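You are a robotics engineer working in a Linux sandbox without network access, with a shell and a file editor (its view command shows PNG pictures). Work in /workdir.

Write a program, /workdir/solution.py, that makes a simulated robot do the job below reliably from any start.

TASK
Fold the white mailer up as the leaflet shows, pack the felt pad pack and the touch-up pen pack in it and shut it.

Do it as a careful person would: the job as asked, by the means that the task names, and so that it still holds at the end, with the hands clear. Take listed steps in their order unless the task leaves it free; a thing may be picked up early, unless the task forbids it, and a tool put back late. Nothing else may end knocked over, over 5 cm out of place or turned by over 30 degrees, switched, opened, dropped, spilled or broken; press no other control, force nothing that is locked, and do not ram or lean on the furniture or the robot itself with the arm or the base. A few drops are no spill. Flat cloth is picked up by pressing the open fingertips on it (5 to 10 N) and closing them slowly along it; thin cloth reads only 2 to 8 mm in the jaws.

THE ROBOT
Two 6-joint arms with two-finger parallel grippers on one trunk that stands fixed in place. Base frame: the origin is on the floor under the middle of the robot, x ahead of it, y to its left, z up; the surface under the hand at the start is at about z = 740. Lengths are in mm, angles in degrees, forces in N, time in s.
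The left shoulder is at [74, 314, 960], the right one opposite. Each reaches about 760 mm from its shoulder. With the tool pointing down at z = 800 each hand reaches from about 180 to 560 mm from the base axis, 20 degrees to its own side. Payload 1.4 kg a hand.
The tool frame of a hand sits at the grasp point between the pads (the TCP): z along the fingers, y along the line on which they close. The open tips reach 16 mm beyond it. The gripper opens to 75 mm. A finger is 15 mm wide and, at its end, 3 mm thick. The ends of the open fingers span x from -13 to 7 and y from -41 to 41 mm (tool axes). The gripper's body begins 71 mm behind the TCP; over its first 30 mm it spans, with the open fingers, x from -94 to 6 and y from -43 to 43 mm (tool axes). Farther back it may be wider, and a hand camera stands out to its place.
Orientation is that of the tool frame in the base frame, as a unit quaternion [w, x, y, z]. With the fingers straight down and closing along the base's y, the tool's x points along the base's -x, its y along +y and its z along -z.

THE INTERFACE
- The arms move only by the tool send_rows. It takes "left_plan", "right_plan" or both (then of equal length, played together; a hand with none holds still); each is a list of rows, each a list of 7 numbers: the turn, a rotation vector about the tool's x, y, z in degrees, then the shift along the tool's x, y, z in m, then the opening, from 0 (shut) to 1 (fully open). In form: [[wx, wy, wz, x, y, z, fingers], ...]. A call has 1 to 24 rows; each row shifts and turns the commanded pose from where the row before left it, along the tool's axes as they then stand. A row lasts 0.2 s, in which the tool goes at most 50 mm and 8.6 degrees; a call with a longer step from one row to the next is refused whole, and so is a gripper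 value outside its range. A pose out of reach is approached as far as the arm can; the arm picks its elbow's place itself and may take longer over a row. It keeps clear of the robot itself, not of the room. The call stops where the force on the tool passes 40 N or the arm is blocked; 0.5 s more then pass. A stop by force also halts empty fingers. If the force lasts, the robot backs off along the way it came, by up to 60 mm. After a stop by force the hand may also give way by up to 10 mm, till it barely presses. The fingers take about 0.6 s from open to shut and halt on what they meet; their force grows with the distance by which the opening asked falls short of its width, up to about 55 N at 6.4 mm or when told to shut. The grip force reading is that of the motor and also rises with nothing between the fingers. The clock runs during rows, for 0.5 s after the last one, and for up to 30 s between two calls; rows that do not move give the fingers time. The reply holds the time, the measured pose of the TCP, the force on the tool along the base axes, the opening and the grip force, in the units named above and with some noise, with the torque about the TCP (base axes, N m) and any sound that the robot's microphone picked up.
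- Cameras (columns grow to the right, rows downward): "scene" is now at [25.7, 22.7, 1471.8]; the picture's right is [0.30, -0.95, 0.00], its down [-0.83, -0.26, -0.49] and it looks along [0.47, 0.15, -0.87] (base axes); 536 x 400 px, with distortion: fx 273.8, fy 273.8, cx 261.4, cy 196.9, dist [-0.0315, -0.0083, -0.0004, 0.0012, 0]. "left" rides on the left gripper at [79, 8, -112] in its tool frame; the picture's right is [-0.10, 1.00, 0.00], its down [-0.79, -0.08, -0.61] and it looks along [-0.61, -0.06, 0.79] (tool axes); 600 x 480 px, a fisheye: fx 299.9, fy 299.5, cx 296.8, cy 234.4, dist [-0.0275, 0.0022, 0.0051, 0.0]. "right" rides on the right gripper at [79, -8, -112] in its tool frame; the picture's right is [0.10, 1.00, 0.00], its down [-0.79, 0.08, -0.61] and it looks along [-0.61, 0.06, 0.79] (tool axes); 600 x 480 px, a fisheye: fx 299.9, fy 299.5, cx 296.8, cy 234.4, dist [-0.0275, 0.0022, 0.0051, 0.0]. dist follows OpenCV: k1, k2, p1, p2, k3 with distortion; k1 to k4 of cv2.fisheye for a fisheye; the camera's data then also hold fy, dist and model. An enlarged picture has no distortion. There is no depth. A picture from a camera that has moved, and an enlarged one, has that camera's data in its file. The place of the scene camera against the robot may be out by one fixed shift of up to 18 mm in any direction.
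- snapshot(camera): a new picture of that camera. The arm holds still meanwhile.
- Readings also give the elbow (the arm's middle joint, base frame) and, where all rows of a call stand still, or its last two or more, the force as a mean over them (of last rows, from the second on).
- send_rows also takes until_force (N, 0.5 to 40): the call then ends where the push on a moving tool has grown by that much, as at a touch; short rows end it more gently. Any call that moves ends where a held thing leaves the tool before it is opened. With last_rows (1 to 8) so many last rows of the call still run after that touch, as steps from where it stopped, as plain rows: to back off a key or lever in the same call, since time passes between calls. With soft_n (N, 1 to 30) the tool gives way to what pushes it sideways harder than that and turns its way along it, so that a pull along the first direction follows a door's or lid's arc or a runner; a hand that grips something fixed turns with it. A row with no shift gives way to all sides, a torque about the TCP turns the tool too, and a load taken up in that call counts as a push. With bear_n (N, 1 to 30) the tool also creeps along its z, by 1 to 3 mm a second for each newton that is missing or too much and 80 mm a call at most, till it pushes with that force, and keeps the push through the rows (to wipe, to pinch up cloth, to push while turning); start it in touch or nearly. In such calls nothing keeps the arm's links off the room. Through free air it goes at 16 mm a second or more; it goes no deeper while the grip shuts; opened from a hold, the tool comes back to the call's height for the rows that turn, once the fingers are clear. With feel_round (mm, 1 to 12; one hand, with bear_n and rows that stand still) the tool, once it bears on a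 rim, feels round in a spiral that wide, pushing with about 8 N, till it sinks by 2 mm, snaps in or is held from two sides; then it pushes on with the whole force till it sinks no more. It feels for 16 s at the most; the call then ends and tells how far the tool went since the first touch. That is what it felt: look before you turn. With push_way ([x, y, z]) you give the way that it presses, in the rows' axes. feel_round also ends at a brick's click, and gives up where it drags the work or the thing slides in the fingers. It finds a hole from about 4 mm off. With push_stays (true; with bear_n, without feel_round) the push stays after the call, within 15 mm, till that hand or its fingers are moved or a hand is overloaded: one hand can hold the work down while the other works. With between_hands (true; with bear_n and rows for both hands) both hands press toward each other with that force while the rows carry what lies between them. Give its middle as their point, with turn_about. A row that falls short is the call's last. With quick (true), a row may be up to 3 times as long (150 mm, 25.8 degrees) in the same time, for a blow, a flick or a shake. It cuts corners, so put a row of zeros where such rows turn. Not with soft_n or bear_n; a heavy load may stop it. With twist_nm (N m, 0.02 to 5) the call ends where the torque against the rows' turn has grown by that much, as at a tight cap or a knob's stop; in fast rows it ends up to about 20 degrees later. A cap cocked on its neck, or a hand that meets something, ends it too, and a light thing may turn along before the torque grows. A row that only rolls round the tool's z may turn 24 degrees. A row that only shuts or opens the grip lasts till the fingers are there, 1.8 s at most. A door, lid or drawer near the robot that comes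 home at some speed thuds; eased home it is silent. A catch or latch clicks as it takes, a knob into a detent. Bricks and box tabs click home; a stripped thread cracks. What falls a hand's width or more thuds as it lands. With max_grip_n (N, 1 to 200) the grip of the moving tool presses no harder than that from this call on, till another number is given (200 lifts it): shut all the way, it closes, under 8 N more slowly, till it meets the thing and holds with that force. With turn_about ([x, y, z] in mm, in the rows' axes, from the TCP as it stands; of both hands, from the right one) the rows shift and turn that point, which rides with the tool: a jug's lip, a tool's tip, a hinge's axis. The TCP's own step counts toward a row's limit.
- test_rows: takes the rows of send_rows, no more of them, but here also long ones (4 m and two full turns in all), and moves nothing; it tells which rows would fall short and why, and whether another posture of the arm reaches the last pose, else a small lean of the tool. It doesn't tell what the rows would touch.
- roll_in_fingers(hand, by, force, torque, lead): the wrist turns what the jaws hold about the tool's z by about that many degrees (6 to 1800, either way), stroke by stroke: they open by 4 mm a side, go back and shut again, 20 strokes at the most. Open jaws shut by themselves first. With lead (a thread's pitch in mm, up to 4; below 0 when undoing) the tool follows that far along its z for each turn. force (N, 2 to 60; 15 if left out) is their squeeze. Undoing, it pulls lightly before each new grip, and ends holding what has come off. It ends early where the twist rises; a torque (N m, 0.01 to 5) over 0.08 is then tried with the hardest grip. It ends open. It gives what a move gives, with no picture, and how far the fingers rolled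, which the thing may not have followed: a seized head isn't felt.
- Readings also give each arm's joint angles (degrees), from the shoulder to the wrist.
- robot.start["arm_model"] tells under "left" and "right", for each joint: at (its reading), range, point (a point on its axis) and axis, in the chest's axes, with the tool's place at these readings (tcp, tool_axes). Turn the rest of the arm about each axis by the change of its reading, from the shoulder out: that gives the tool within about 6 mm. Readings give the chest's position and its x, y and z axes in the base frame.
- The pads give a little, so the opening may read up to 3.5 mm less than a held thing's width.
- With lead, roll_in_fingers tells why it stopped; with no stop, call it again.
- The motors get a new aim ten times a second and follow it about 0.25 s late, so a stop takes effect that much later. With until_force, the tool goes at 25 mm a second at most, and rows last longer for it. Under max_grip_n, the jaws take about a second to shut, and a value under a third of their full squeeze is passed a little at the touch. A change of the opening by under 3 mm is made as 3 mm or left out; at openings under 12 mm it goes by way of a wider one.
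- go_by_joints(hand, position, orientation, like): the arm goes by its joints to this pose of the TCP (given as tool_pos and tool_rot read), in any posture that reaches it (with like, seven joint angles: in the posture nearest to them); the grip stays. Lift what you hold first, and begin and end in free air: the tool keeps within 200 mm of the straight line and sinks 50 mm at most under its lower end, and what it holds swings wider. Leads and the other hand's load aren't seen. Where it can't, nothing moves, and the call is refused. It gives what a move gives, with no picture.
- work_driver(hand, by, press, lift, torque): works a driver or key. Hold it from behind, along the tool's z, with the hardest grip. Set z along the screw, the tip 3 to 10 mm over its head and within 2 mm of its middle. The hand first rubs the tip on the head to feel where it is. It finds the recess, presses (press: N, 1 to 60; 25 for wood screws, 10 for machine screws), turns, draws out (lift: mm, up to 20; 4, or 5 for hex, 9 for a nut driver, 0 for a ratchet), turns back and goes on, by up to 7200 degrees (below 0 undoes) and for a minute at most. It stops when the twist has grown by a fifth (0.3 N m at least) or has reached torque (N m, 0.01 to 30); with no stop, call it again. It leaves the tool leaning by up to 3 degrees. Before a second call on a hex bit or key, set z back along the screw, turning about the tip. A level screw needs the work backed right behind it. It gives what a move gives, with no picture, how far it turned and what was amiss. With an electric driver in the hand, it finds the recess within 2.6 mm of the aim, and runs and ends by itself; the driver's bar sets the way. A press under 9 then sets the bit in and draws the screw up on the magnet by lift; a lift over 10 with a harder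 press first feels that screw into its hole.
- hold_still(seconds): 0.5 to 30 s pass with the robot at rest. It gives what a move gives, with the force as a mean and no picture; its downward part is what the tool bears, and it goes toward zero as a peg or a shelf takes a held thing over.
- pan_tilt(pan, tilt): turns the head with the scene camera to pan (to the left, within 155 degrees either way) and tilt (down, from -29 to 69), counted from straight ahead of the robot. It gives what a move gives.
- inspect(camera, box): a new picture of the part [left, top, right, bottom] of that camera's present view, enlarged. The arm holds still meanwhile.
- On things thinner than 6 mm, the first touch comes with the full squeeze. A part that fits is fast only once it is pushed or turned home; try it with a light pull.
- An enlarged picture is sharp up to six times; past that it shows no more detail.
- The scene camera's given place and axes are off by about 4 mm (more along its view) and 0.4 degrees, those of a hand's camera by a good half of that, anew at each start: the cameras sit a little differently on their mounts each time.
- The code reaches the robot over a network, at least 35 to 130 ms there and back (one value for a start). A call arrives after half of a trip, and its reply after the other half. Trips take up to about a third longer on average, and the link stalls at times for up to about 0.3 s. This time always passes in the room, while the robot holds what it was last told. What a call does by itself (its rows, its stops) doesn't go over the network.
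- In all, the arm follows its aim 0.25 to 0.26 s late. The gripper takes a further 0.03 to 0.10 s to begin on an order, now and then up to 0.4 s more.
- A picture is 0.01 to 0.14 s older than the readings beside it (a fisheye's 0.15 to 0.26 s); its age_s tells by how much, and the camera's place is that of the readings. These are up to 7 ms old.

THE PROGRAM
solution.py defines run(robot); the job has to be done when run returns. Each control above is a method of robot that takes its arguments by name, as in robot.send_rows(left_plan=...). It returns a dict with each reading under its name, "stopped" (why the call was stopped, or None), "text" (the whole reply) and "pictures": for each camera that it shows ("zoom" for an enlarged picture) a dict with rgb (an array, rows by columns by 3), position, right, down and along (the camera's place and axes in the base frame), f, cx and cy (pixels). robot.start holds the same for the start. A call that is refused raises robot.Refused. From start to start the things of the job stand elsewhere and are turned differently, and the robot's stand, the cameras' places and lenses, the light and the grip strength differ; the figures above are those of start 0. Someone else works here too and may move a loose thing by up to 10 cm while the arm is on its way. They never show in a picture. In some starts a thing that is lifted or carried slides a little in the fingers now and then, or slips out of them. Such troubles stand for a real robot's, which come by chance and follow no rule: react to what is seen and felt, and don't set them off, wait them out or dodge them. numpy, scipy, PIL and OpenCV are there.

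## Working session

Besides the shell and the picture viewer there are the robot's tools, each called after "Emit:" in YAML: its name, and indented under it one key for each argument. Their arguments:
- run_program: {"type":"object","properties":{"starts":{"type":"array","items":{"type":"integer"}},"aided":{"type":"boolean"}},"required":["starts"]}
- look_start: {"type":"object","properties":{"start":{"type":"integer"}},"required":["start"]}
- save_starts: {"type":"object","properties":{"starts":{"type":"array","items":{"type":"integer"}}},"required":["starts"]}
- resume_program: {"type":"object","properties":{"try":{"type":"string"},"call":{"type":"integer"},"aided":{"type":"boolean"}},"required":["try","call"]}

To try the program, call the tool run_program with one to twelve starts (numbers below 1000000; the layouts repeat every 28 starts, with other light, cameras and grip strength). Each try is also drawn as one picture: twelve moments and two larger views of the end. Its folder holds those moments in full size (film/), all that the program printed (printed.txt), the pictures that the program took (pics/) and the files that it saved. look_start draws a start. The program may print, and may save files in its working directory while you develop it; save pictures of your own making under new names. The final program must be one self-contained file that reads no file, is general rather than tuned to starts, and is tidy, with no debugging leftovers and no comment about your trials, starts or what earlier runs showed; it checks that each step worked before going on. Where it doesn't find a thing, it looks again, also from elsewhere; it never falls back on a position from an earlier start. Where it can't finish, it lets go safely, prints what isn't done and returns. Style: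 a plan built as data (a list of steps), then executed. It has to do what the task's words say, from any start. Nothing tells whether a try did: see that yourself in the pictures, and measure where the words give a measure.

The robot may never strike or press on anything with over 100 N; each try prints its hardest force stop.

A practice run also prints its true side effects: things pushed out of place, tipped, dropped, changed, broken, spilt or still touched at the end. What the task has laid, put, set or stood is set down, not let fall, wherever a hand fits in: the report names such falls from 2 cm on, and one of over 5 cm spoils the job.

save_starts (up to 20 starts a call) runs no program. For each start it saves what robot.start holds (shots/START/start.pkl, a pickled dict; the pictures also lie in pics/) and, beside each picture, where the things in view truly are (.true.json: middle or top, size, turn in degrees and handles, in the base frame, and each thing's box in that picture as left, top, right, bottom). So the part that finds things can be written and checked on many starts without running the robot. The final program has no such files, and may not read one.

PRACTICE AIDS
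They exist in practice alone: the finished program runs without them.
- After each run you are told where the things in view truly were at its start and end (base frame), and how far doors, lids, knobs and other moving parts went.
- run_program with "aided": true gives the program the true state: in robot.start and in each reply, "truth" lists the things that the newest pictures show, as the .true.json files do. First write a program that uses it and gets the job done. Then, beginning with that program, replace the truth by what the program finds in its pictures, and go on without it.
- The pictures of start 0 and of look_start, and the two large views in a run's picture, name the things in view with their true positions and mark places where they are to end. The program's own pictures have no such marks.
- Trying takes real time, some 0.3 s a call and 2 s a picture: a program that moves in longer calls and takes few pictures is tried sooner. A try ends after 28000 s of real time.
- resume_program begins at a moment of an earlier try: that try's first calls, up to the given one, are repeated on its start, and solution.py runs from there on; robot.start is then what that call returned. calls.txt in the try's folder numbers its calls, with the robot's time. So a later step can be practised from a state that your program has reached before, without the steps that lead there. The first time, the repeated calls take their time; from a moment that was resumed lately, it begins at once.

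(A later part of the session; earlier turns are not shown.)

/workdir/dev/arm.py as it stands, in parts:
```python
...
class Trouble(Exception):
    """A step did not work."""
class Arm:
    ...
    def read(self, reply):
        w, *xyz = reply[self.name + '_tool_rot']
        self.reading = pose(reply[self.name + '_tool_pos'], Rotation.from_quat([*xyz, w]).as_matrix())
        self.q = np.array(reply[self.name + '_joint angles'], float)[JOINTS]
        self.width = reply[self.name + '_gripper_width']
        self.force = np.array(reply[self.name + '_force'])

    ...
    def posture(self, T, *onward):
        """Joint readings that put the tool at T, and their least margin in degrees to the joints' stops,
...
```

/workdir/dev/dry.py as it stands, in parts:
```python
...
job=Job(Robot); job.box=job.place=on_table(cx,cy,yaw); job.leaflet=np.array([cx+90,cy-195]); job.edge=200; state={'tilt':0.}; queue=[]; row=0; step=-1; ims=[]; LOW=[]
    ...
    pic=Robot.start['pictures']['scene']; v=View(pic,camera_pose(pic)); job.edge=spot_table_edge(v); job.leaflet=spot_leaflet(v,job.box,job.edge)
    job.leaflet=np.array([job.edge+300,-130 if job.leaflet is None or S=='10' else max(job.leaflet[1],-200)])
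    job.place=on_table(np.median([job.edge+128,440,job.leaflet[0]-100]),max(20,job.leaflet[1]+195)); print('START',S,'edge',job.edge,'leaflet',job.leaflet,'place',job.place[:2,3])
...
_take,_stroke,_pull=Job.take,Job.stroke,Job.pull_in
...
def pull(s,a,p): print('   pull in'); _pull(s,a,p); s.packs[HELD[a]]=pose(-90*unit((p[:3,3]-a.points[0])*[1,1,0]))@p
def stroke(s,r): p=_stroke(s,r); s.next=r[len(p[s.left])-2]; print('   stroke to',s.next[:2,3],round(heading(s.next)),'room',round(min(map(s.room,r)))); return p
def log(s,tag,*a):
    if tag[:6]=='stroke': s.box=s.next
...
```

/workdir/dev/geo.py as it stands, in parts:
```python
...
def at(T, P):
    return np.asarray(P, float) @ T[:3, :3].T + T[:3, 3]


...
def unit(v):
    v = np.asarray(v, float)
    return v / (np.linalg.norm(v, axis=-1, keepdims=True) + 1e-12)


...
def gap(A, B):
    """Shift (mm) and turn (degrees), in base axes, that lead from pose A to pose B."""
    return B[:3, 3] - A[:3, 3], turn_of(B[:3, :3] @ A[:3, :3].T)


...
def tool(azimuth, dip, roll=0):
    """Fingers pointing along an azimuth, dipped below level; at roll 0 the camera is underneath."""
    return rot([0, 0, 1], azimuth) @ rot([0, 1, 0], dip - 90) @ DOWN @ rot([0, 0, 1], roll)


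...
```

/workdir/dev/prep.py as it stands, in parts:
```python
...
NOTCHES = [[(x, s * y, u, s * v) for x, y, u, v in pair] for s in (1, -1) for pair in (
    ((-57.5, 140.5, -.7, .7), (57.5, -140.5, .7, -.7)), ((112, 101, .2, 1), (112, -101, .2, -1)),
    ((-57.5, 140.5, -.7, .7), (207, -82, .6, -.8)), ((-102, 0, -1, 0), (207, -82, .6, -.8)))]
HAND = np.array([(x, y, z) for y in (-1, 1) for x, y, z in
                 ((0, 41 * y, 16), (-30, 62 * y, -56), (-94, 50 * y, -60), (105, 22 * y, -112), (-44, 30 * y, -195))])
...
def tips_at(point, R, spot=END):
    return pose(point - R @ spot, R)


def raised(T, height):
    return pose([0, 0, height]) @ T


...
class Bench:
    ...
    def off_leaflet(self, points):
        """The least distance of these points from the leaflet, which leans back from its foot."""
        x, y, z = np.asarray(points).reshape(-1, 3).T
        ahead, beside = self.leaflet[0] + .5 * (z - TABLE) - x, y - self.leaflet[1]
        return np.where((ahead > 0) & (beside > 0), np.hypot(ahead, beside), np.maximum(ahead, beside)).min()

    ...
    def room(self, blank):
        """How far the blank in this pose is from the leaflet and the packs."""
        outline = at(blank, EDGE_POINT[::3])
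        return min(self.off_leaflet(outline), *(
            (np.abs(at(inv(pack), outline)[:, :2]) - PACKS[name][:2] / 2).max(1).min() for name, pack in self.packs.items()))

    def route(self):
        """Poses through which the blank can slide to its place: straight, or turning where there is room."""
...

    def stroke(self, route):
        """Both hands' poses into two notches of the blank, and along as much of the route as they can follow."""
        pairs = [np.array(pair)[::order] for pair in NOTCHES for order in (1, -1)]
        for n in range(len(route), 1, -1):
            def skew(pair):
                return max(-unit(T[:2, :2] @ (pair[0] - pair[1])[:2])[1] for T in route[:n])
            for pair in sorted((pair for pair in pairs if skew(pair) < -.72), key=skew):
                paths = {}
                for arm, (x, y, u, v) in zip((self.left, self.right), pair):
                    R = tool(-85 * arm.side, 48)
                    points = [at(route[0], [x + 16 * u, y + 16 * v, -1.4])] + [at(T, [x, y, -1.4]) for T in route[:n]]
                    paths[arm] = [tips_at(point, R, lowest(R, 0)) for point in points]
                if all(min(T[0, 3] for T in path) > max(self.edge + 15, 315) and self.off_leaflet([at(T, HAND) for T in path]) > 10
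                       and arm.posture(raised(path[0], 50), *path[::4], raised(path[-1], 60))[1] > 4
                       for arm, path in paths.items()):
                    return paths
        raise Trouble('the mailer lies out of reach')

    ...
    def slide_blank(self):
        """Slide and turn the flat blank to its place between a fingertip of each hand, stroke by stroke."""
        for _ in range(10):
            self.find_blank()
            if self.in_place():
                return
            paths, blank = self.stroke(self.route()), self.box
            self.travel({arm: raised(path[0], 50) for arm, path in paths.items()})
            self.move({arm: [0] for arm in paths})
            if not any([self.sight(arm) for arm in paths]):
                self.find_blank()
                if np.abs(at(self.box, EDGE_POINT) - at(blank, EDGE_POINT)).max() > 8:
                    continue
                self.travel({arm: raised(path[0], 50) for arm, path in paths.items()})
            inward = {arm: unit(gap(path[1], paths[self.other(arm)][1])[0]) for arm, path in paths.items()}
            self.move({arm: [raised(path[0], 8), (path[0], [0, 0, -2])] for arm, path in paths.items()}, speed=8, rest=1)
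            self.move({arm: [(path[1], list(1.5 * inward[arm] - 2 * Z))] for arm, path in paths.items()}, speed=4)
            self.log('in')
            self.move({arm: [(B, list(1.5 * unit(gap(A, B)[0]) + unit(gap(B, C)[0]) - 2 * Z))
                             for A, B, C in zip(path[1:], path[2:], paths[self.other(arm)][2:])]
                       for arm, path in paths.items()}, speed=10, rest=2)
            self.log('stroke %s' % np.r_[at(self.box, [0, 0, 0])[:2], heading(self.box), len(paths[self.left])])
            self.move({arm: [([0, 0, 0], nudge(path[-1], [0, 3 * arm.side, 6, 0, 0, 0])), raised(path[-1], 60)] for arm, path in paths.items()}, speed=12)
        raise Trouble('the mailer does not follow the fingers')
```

View /tmp/m.png

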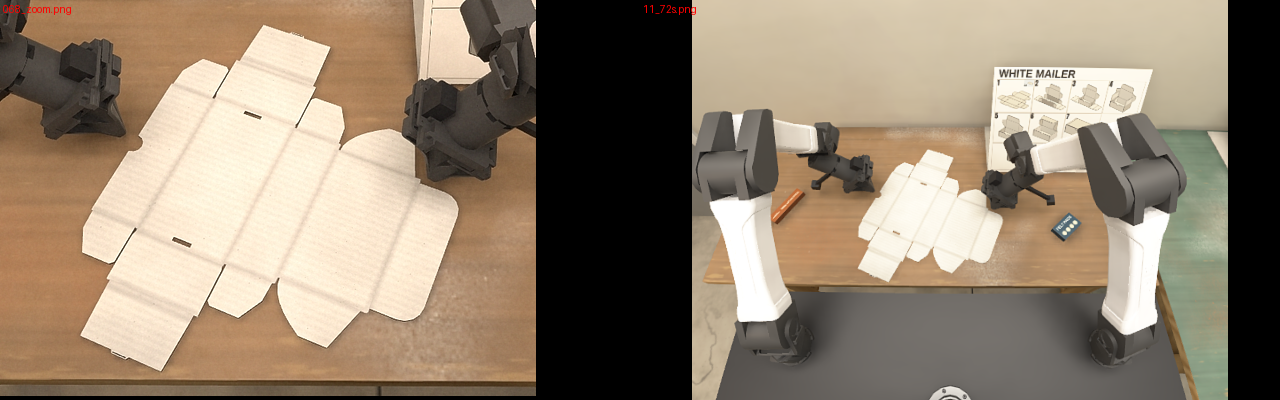

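```bash
cd /workdir/dev; python - <<'E'
s=open('prep.py').read()
i=s.index("            for pair in sorted("); j=s.index("        raise Trouble('the mailer lies out of reach')")
s=s[:i]+'''            for pair in sorted((pair for pair in pairs if skew(pair) < -.7), key=skew):
                paths = {arm: self.skim(arm, route[:n], *notch) for arm, notch in zip((self.left, self.right), pair)}
                if all(paths.values()):
                    return paths
'''+s[j:]
s=s.replace('''    def stroke(self''','''    def skim(self, arm, route, x, y, u, v):
        """Poses that bring a flat-lying fingertip into a notch and keep it there along the route, or None."""
        points = [at(route[0], [x + 14 * u, y + 14 * v, 1])] + [at(T, [x, y, 1]) for T in route]
        if min(point[0] for point in points) > max(self.edge + 18, 290):
            for azimuth in (60, 40, 80):
                path = [tips_at(point, tool(-azimuth * arm.side, 38, -90 * arm.side)) for point in points]
                hand = np.array([at(T, HAND) for T in path])
                if (self.off_leaflet(hand) > 15 and hand[..., 0].min() > 165
                        and arm.posture(raised(path[0], 50), *path[::4], raised(path[-1], 60))[1] > 4):
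                    return path

    def stroke(self''')
s=s.replace("((-57.5, 140.5, -.7, .7), (57.5, -140.5, .7, -.7)), ((112, 101, .2, 1), (112, -101, .2, -1)),","((-58.5, 142, -.7, .7), (58.5, -142, .7, -.7)), ((113, 104, .2, 1), (113, -104, .2, -1)),")
s=s.replace("((-57.5, 140.5, -.7, .7), (207, -82, .6, -.8)), ((-102, 0, -1, 0), (207, -82, .6, -.8)))]","((-58.5, 142, -.7, .7), (207.5, -83, .6, -.8)), ((-103, 0, -1, 0), (207.5, -83, .6, -.8)))]")
s=s.replace("(path[0], [0, 0, -2])","(path[0], [0, 0, -1.5])").replace("list(1.5 * inward[arm] - 2 * Z)","list(2 * inward[arm] - 1.5 * Z)").replace("+ unit(gap(B, C)[0]) - 2 * Z","+ unit(gap(B, C)[0]) - 1.5 * Z")
open('prep.py','w').write(s)
s=open('dry.py').read()
s=s.replace("    job.leaflet=np.array([job.edge+300,-130 if job.leaflet is None or S=='10' else max(job.leaflet[1],-200)])","    job.leaflet=np.array([job.edge+300.,-110])\n    while job.room(job.box)<40 and job.leaflet[0]<job.edge+400: job.leaflet+=[5,-10]\n    if S=='10': job.leaflet=np.array([544,-107.])")
s=s.replace("def stroke(s,r): p=_stroke(s,r);","def stroke(s,r):\n    p=_stroke(s,r);")
open('dry.py','w').write(s)
E
(for s in 0 1 2 3 4 5 6; do python dry.py 2 4 s:$s l:2; done > /tmp/a.txt 2>&1 &  for s in 7 8 9 10 11 12 13; do python dry.py 2 4 s:$s l:2; done > /tmp/b.txt 2>&1; wait); cat /tmp/a.txt /tmp/b.txt | grep -v 'parked.*True' | tr -s ' ' | sed 's/stroke to//; s/rows [0-9-]*://; s/@[0-9]*//g' | tr '\n' ';' | sed 's/START/\n/g' | cut -c1-260; echo
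```

```text
 0 edge 310.0 leaflet [ 710. -310.] place [440. 20.];  [440. 20.] 0 room 36; p308  Ltip+/lid:-3 Rtip-/right back ear:-3 Ltip+/left wing:-3 ;
 1 edge 302.0 leaflet [ 617. -140.] place [440. 55.];  [448. 95.] -69 room 25; p308  Rtip-/lid:-3 Ltip+/front:-3 Ltip+/right front ear:-3 Ltip+/right inner:-3 Ltip+/right outer:-3 ;  [425. 70.] -15 room 25; p308  Rtip-/tuck:-3 Rtip-/lid:-3 Ltip+/left front ear
 2 edge 246.0 leaflet [ 646. -310.] place [440. 20.];  [440. 57.] -34 room 102; p306  Rtip-/lid:-3 Rtip-/tuck:-3 ; p308  Rtip-/tuck:-3 Ltip+/front:-3 Ltip+/right outer:-3 Ltip+/floor:-3 ;  [440. 20.] 0 room 114; p308  Ltip+/front:-3 Ltip+/left front ear:-3 ;
 3 edge 260.0 leaflet [ 600. -190.] place [440. 20.];  [440. 20.] 0 room 44; p308  Rtip-/right outer:-3 ;
 4 edge 196.0 leaflet [ 496. -110.] place [396. 85.];  [381. 107.] 59 room 41; p306  Rtip-/front:-3 ; p308  Rtip-/floor:-3 Rtip-/right front ear:-3 Rtip-/front:-3 Rtip-/right outer:-3 ;  [387. 121.] 30 room 34; p308  Ltip+/tuck:-3 Rtip-/front:-3 Ltip+/lid:-3 ;
 5 edge 304.0 leaflet [ 604. -110.] place [440. 85.]; pull in;  [447. 66.] 63 room 25; p308  Rtip-/front:-3 ;  [440. 85.] 0 room 25; p308  Ltip+/lid:-3 Ltip+/left back ear:-3 Ltip+/left wing:-3 Rtip-/right front ear:-3 ;
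 6 edge 302.0 leaflet [ 632. -170.] place [440. 25.];  [440. 25.] 0 room 43; p308  Rtip-/right back ear:-3 Rtip-/back:-3 ;
 7 edge 310.0 leaflet [ 620. -130.] place [440. 65.];  [442. 117.] -78 room 43; p308  Ltip+/right outer:-3 Ltip+/front:-3 Ltip+/right front ear:-3 Rtip-/left wing:-3 Rtip-/tuck:-3 ;  [435. 81.] -20 room 27; p308  Rtip-/tuck:-3 Ltip+/left front ear:-3 Ltip+/fro
 8 edge 262.0 leaflet [ 597. -180.] place [440. 20.];  [440. 20.] 0 room 44; p308  Rtip-/lid:-3 Rtip-/right wing:-3 Ltip+/left wing:-3 ;
 9 edge 262.0 leaflet [ 662. -310.] place [440. 20.];  [414. 7.] 60 room 66; p308  Rtip-/front:-3 Ltip+/right inner:-3 Ltip+/right wing:-3 Rtip-/left front ear:-3 ;  [440. 20.] 0 room 110; p308  Ltip+/lid:-3 Ltip+/left wing:-3 Ltip+/left back ear:-3 Rtip-/righ
 10 edge 198.0 leaflet [ 544. -107.] place [440. 88.];  [415. 158.] -83 room 30; p308  Rtip-/left wing:-3 Rtip-/lid:-3 ;  [393. 146.] -44 room 30; p308  Ltip+/front:-3 Rtip-/tuck:-3 Ltip+/right front ear:-3 ;  [440. 88.] 0 room 32; p308  Rtip-/right wing:-3 Lt
 11 edge 240.0 leaflet [ 585. -200.] place [440. 20.];  [440. 20.] 0 room 47; p308  Ltip+/left back ear:-3 Rtip-/right front ear:-3 ;
 12 edge 248.0 leaflet [ 578. -170.] place [440. 25.];  [440. 25.] 0 room 40; p308  Rtip-/right wing:-3 Rtip-/lid:-3 Ltip+/left back ear:-3 ;
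 13 edge 268.0 leaflet [ 578. -130.] place [440. 65.];  [440. 65.] 0 room 41; p308  Ltip+/left back ear:-3 ;
```

```bash
cd /workdir; ls; ls dev; wc -l dev/*.py; cat dev/mk.py
```

```text
__pycache__
dev
old
pics
runs
shots
solution.py
start0
aided.py
arm.py
body.py
dbg.py
dry.py
exp.py
flat.py
geo.py
hand.pkl
mk.py
mont.py
ops.py
prep.py
scan.py
see.py
t.py
util.py
   71 dev/aided.py
  230 dev/arm.py
   99 dev/body.py
   17 dev/dbg.py
   82 dev/dry.py
   20 dev/exp.py
   60 dev/flat.py
  198 dev/geo.py
    8 dev/mk.py
   12 dev/mont.py
  386 dev/ops.py
  313 dev/prep.py
   44 dev/scan.py
  169 dev/see.py
   11 dev/t.py
   27 dev/util.py
 1747 total
"""mk.py [run number] [first step] [last step] [state]: build the aided practice program"""
import sys,glob,base64,zlib,pickle
a=sys.argv[1:]; run=a[0] if a else '-'; first=int(a[1]) if len(a)>1 else 0; last=int(a[2]) if len(a)>2 else 99
st=''
if run!='-':
    f=glob.glob(f'/workdir/runs/0{run.replace(".","_start")}{"" if "." in run else "_*"}/state{a[3] if len(a)>3 else first}.pkl')[0]; raw=open(f,'rb').read(); st=base64.b64encode(zlib.compress(raw)).decode(); print(f.split('/')[-2],'call',pickle.loads(raw)['calls'])
s=''.join(open(f'/workdir/dev/{n}.py').read() for n in('geo','arm','flat','see','dbg','prep','ops','aided'))+f'STATE={st!r}; FIRST={first}; LAST={last}; VERBOSE=False; PICS=True\n'
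open('/workdir/solution.py','w').write(s); compile(s,'s','exec')
```

```bash
cd /workdir/dev; cat geo.py arm.py
```

```text
import itertools
import re
import numpy as np
import cv2
from scipy.ndimage import map_coordinates
from scipy.optimize import least_squares
from scipy.spatial.transform import Rotation

HANDS = ('left', 'right')
X, Y, Z = np.eye(3)
DOWN = np.diag([-1., 1., -1.])


# ---------------------------------------------------------------- geometry
def rot(axis, deg):
    axis = np.asarray(axis, float)
    return turn(axis / np.linalg.norm(axis) * deg)


def turn(vec):
    """Rotation matrix of a rotation vector in degrees."""
    return cv2.Rodrigues(np.radians(np.asarray(vec, float)))[0]


def turn_of(R):
    return np.degrees(Rotation.from_matrix(R).as_rotvec())


def pose(p=(0, 0, 0), R=None):
    T = np.eye(4)
    T[:3, 3] = p
    if R is not None:
        T[:3, :3] = R
    return T


def inv(T):
    return pose(-T[:3, :3].T @ T[:3, 3], T[:3, :3].T)


def at(T, P):
    return np.asarray(P, float) @ T[:3, :3].T + T[:3, 3]


def hinge(point, axis, deg):
    R = rot(axis, deg)
    return pose(point - R @ point, R)


def unit(v):
    v = np.asarray(v, float)
    return v / (np.linalg.norm(v, axis=-1, keepdims=True) + 1e-12)


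def wrap(deg):
    return (deg + 180) % 360 - 180


def gap(A, B):
    """Shift (mm) and turn (degrees), in base axes, that lead from pose A to pose B."""
    return B[:3, 3] - A[:3, 3], turn_of(B[:3, :3] @ A[:3, :3].T)


def blend(A, B, t):
    d, w = gap(A, B)
    return pose(A[:3, 3] + d * t, turn(w * t) @ A[:3, :3])


def nudge(T, v):
    """Pose T shifted by v[:3] and turned about its own origin by v[3:], in base axes."""
    return pose(T[:3, 3] + v[:3], turn(v[3:]) @ T[:3, :3])


def tool(azimuth, dip, roll=0):
    """Fingers pointing along an azimuth, dipped below level; at roll 0 the camera is underneath."""
    return rot([0, 0, 1], azimuth) @ rot([0, 1, 0], dip - 90) @ DOWN @ rot([0, 0, 1], roll)


# ---------------------------------------------------------------- the mailer
# Its frame lies in the middle of the floor panel: x toward the lid, y to the left, z up.
CARD = 3.0


def mailer_panels():
    """name: (parent, point on the crease, crease axis, outline of the flat panel)"""
    def both(half):
        return half + [(x, -y) for x, y in half[::-1]]
    ear = [(54.5, 89.5), (54.5, 133), (58, 136.6), (91.5, 136.6), (106, 111.5), (107.2, 89.5)]
    wing = [(112, 81), (113.3, 90), (116.5, 98), (122.8, 107), (135, 118), (153.5, 130.3), (184.5, 130.3),
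            (202, 81)]
    inner = [(48.7, 158), (46, 212.9), (9.5, 212.9), (8, 215.7)]
    panels = {
        'floor': (None, (0, 0), (0, 1), both([(-51.5, 93), (51.5, 93)])),
        'front': ('floor', (-51.5, 0), (0, 1), both([(-98.4, 0), (-99.9, 5.5), (-103.9, 9.5), (-109.4, 11),
                                                     (-109.4, 90.1), (-51.5, 90.1)])[:-1]),
        'back': ('floor', (51.5, 0), (0, -1), both([(51.5, 90.1), (109.5, 90.1)])),
        'lid': ('back', (109.5, 0), (0, -1), both([(109.5, 82.4), (208.4, 82.4)])),
        'tuck': ('lid', (208.4, 0), (0, -1), both([(208.4, 77.1), (238, 77.1), (246, 75.5), (253.5, 71),
                                                   (258.2, 63.5), (259.8, 55)])),
    }
    for side, s in (('left ', 1), ('right ', -1)):
        for name, parent, y, outline in (
                ('front ear', 'front', 89.5, [(-x, y) for x, y in ear]),
                ('back ear', 'back', 89.5, ear),
                ('wing', 'lid', 81, wing),
                ('outer', 'floor', 93, [(-53, 93), (-53, 151), (53, 151), (53, 93)]),
                ('top', side + 'outer', 151, [(-49, 151), (-48.7, 158), (48.7, 158), (49, 151)]),
                ('inner', side + 'top', 158, inner + [(-x, y) for x, y in inner[::-1]])):
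            panels[side + name] = (parent, (0, s * y), (s, 0), [(u, s * v) for u, v in outline])
    out = {}
    for name, (parent, point, axis, outline) in panels.items():
        outline = np.array(outline, float)
        if cv2.contourArea(outline.astype('f4'), True) < 0:
            outline = outline[::-1]
        out[name] = (parent, np.array([*point, 0.]), np.array([*axis, 0.]), outline)
    return out


PANELS = mailer_panels()
CREASES = [name for name in PANELS if name != 'floor']


def panel_poses(T, folds):
    """Pose of each panel's flat coordinates, for the floor's pose T and the folds in degrees."""
    poses = {'floor': T}
    for name in CREASES:
        parent, point, axis, _ = PANELS[name]
        poses[name] = poses[parent] @ hinge(point, axis, folds.get(name, 0))
    return poses


def edge_samples(step=4.0):
    """Points along the cut edges: (panel, place in the flat blank, outward normal)."""
    samples = []
    loops = [(name, p[3]) for name, p in PANELS.items()]
    loops += [('floor', np.array([(-10.8, y - 2.2), (-10.8, y + 2.2), (10.8, y + 2.2), (10.8, y - 2.2)]))
              for y in (-86.2, 86.2)]
    for k, (name, loop) in enumerate(loops):
        for a, b in zip(loop, np.roll(loop, -1, 0)):
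            length = np.linalg.norm(b - a)
            if length < 4:
                continue
            normal = np.array([b[1] - a[1], a[0] - b[0]]) / length
            n = max(1, round(length / step))
            for t in (np.arange(n) + .5) / n:
                p = a + (b - a) * t
                joined = k < len(PANELS) and any(
                    cv2.pointPolygonTest(other[3].astype('f4'), tuple(p + normal * .7), False) >= 0
                    for other in PANELS.values())
                if not joined:
                    samples.append((list(PANELS).index(name), (*p, 0), (*normal, 0)))
    return [np.array(column) for column in zip(*samples)]


EDGE_PANEL, EDGE_POINT, EDGE_NORMAL = edge_samples()


# ---------------------------------------------------------------- cameras
def camera_pose(pic):
    return pose(pic['position'], Rotation.from_matrix(np.c_[pic['right'], pic['down'], pic['along']]).as_matrix())


def project(pic, C, P):
    """Pixels of base points P in a picture whose camera stands at pose C."""
    x, y, z = np.moveaxis(at(inv(C), P), -1, 0)
    if pic.get('model') == 'fisheye':
        r = np.hypot(x, y) + 1e-9
        t = np.arctan2(r, z)
        k = pic['dist']
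        g = t * (1 + k[0] * t ** 2 + k[1] * t ** 4 + k[2] * t ** 6 + k[3] * t ** 8) / r
        x, y = x * g, y * g
    else:
        z = np.maximum(z, 1)
        x, y = x / z, y / z
        if 'dist' in pic:
            k1, k2, p1, p2, k3 = pic['dist']
            r2 = np.minimum(x * x + y * y, 2.5)
            g = 1 + k1 * r2 + k2 * r2 ** 2 + k3 * r2 ** 3
            x, y = x * g + 2 * p1 * x * y + p2 * (r2 + 2 * x * x), y * g + p1 * (r2 + 2 * y * y) + 2 * p2 * x * y
    return np.stack([x * pic['f'] + pic['cx'], y * pic.get('fy', pic['f']) + pic['cy']], -1)


def rays(pic, C, uv):
    """Unit directions, in base axes, of the pixels uv."""
    uv = np.asarray(uv, float).reshape(-1, 1, 2)
    K = np.array([[pic['f'], 0, pic['cx']], [0, pic.get('fy', pic['f']), pic['cy']], [0, 0, 1]])
    undo = cv2.fisheye.undistortPoints if pic.get('model') == 'fisheye' else cv2.undistortPoints
    xy = undo(uv, K, np.array(pic.get('dist', [0.] * 5), float))[:, 0]
    return unit(np.c_[xy, np.ones(len(xy))]) @ C[:3, :3].T


def on_level(pic, C, uv, z):
    d = rays(pic, C, uv)
    return C[:3, 3] + d * ((z - C[2, 3]) / d[:, 2:])


def sample(image, uv):
    return map_coordinates(image, [uv[..., 1], uv[..., 0]], order=1, mode='nearest')


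# ---------------------------------------------------------------- the arms
JOINTS = [0, 1, 3, 4, 5, 6]
TIP = 16.0
OPENING = 75.0


class Trouble(Exception):
    """A step did not work."""


class Arm:
    """One arm: its joints, what was last commanded, and how its true pose differs from its readings."""
    # Joint offsets, sag per N m, and the shift of the arm's foot: expected values and spreads.
    USUAL = np.array([0, 0, 0, 0, 0, 0, .08, .5, 1, 0, 0, 0])
    SPREAD = np.array([1.5, 2.5, 3, 4, 3, 3, .1, .3, .7, 9, 9, 7])
    STIFFNESS = np.array([4, 6, 3.7, .3, .28, .15])  # N m per degree

    def __init__(self, name, start):
        model = start['arm_model'][name]
        self.name, self.side = name, 1 if name == 'left' else -1
        self.chest = pose(start['chest position'])
        self.zero, self.range, self.points, self.axes = (
            np.array(model[key], float)[JOINTS] for key in ('at', 'range', 'point', 'axis'))
        self.axes = unit(self.axes)
        self.home = pose(model['tcp'], Rotation.from_matrix(np.array(model['tool_axes']).T).as_matrix())
        self.errors = self.USUAL.copy()
        self.sightings = []
        self.read(start)
        self.local_q, self.local = self.q, np.zeros(6)
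        self.mount = inv(self.reading) @ camera_pose(start['pictures'][name])
        self.grip = self.width
        self.let_be()

    def let_be(self):
        self.command, self.command_q, self.goal_q, self.push = self.reading, self.q, self.q, np.zeros(3)

    def read(self, reply):
        w, *xyz = reply[self.name + '_tool_rot']
        self.reading = pose(reply[self.name + '_tool_pos'], Rotation.from_quat([*xyz, w]).as_matrix())
        self.q = np.array(reply[self.name + '_joint angles'], float)[JOINTS]
        self.width = reply[self.name + '_gripper_width']
        self.force = np.array(reply[self.name + '_force'])

    def chain(self, q):
        """Tool pose, and each joint's axis and point, at the joint angles q."""
        T, axes, points = self.chest, [], []
        for angle, point, axis in zip(q - self.zero, self.points, self.axes):
            axes.append(T[:3, :3] @ axis)
            points.append(at(T, point))
            T = T @ hinge(point, axis, angle)
        return T @ self.home, np.array(axes), np.array(points)

    def true_chain(self, q, errors=None):
        near = np.exp(-np.sum(((q - self.local_q) / [25, 25, 40, 40, 40, 70]) ** 2)) if errors is None else 0
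        errors = self.errors if errors is None else errors
        T, axes, points = self.chain(q)
        centres = np.r_[(points[1:4] + points[2:5]) / 2, points[5:], [at(T, [-44, 0, -85])]]
        weights = np.array([11.8, 8.8, 4.4, 3.9, 6.9])
        q = q + errors[:6]
        for j in (1, 2, 3):
            lever = weights[j - 1:] @ (centres[j - 1:] - points[j]) / 1000
            q[j] += errors[5 + j] * (lever[0] * axes[j, 1] - lever[1] * axes[j, 0])
        T, axes, points = self.chain(q)
        return nudge(pose(errors[9:]) @ T, self.local * near), axes, points + errors[9:]

    def truly(self, q, reading, errors=None):
        return self.true_chain(q, errors)[0] @ inv(self.chain(q)[0]) @ reading

    @property
    def now(self):
        return self.truly(self.q, self.reading)

    @property
    def goal(self):
        return self.true_chain(self.goal_q)[0]

    def give(self, q, push):
        """How far the soft joints must be commanded beyond q for the fingertips to exert this force."""
        T, axes, points = self.chain(q)
        return np.cross(axes, at(T, [0, 0, TIP]) - points) @ push / 1000 / self.STIFFNESS

    def solve(self, T, q, chain=None):
        """Joint readings near q that put the tool truly at T, and how far (mm) they miss it."""
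        q = q.copy()
        for _ in range(25):
            here, axes, points = (chain or self.true_chain)(q)
            d, w = gap(here, T)
            miss = np.r_[d, w * 2]
            if np.linalg.norm(miss) < .03:
                break
            J = np.r_[np.radians(np.cross(axes, here[:3, 3] - points)).T, axes.T * 2]
            step = np.linalg.solve(J.T @ J + .02 * np.eye(6), J.T @ miss)
            q = np.clip(q + step * min(1, 20 / np.abs(step).max()), self.range[:, 0] + 1, self.range[:, 1] - 1)
        return q, np.linalg.norm(miss)

    def posture(self, T, *onward):
        """Joint readings that put the tool at T, and their least margin in degrees to the joints' stops,
        there and along the onward poses; below zero where one is out of reach."""
        first, miss = self.solve(T, np.array([10., 40, 100, 0, 80, 0]))
        if miss > 1:
            first, miss = self.solve(T, np.r_[first[:5], -.8 * first[5]])
        q, margin = first, np.inf
        for T in (T, *onward):
            q, miss = self.solve(T, q)
            if miss > 1:
                return first, -1
            margin = min(margin, (np.abs(self.range - q[:, None]).min(1) - [0, 0, 15, 0, 0, 0]).min())
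        return first, margin

    def learn(self, camera, weight=1.0):
        """Take in where the hand's camera truly stood at the present readings."""
        self.sightings.append((self.q, self.reading, camera @ inv(self.mount), weight))

        def misfit(x):
            rows = [(x - self.USUAL) / self.SPREAD]
            for q, reading, seen, w in self.sightings:
                d, t = gap(self.truly(q, reading, x), seen)
                rows.append(np.r_[d / .9, t / .3] * w)
            return np.concatenate(rows)
        self.errors = least_squares(misfit, self.errors, x_scale=self.SPREAD, loss='soft_l1', f_scale=2,
                                    max_nfev=6).x
        self.local_q = self.q
        self.local = .8 * np.concatenate(gap(self.truly(self.q, self.reading, self.errors), self.sightings[-1][2]))


class Rig:
    """Both arms, moved along waypoints given as true poses."""

    def __init__(self, robot):
        self.robot = robot
        self.arms = {name: Arm(name, robot.start) for name in HANDS}
        self.left, self.right = self.arms['left'], self.arms['right']
        self.reply, self.heard = robot.start, set()

    def call(self, control, **arguments):
        self.reply = getattr(self.robot, control)(**arguments)
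        self.heard.update(re.findall(r'\w+', self.reply.get('heard', '')))
        if 'left_tool_pos' in self.reply:
            for arm in self.arms.values():
                arm.read(self.reply)
        return self.reply

    def note(self, *_):
        pass

    def move(self, paths, speed=20.0, spin=6.0, rest=0, **options):
        """paths: for each moving arm a list of waypoints. A waypoint is a pose, an opening in mm, a force in N
        (as a list) that the fingertips are to exert, a tuple of these, or None."""
        track = {arm: [(arm.goal, arm.grip, arm.push)] for arm in paths}
        for k in range(max(map(len, paths.values()))):
            ends, n = {}, 1
            for arm, path in paths.items():
                T, grip, push = before = track[arm][-1]
                item = path[k] if k < len(path) else None
                for part in item if isinstance(item, tuple) else (item,):
                    if isinstance(part, np.ndarray):
                        T = part
                    elif isinstance(part, list):
                        push = np.array(part, float)
                    elif isinstance(part, (int, float)):
                        grip = part
                ends[arm] = T, grip, push
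                d, w = gap(before[0], T)
                n = max(n, np.linalg.norm(d) / speed, np.linalg.norm(w) / spin, abs(grip - before[1]) / 25,
                        np.linalg.norm(push - before[2]) / 5)
            n = int(np.ceil(n - 1e-3))
            self.note(paths, k, n)
            for arm in paths:
                (A, a, f), (B, b, g) = track[arm][-1], ends[arm]
                track[arm] += [(blend(A, B, t), a + (b - a) * t, f + (g - f) * t) for t in np.arange(1, n + 1) / n]
        plans = {}
        for arm, steps in track.items():
            q, plans[arm] = arm.goal_q, []
            for T, grip, push in steps[1:] + steps[-1:] * rest:
                q, miss = arm.solve(T, q)
                if miss > 4:
                    raise Trouble(f'the {arm.name} arm does not reach {T[:3, 3].round()} (joints {q.round()})')
                plans[arm].append((q, grip, push))
        return self.play(plans, **options)

    def travel(self, goals, **options):
        """Go through free air by the joints, which never runs into their stops. goals: a pose for each arm."""
        ends = {arm: arm.posture(T) for arm, T in goals.items()}
        if any(margin < 0 for _, margin in ends.values()):
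            raise Trouble('a pose is out of reach')
        n = max(1, *(int(np.abs((q - arm.goal_q) / [3, 3, 3.5, 5, 5, 6]).max()) + 1 for arm, (q, _) in ends.items()))
        self.note({}, 0, n)
        return self.play({arm: [(arm.goal_q + (q - arm.goal_q) * t / n, arm.grip, np.zeros(3)) for t in range(1, n + 1)]
                          for arm, (q, _) in ends.items()}, **options)

    def settle(self):
        """Wait till the arms are at rest."""
        for _ in range(4):
            before = {arm: arm.q for arm in self.arms.values()}
            if all(np.abs(arm.goal_q - q).max() < 1.5 for arm, q in before.items()):
                return
            self.call('hold_still', seconds=.6)
            if all(np.abs(arm.q - q).max() < .15 for arm, q in before.items()):
                return

    def snapshot(self, arm):
        self.settle()
        return self.call('snapshot', camera=arm.name)['pictures'][arm.name]

    def play(self, plans, carrying=False, **options):
        """Send lists of (joint readings, opening, force), one row each. Tells why it stopped, if it did."""
        while any(plans.values()):
            rows = {}
            for arm, plan in plans.items():
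                rows[arm.name + '_plan'] = []
                for arm.goal_q, arm.grip, arm.push in plan[:24]:
                    arm.command_q = arm.goal_q + arm.give(arm.goal_q, arm.push)
                    T = arm.chain(arm.command_q)[0]
                    d, w = gap(arm.command, T)
                    T = blend(arm.command, T, 1 / max(1, np.linalg.norm(d) / 49, np.linalg.norm(w) / 8.5))
                    step, arm.command = inv(arm.command) @ T, T
                    row = [*turn_of(step[:3, :3]), *step[:3, 3] / 1000, np.clip(arm.grip / OPENING, 0, 1)]
                    rows[arm.name + '_plan'].append([float(v) for v in row])
            reply, done = self.call('send_rows', **rows, **options), 24
            stopped = reply['stopped'] or next((reply[key] for key in reply if 'out of reach' in key), None)
            if stopped:
                for arm in plans:
                    arm.let_be()
                if carrying or 'left the tool' not in stopped:
                    return stopped
                done = min(int(re.search(r'row (\d+)', stopped).group(1)), min(map(len, plans.values())) - 1)
            plans = {arm: plan[done:] for arm, plan in plans.items()}
        return None
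```

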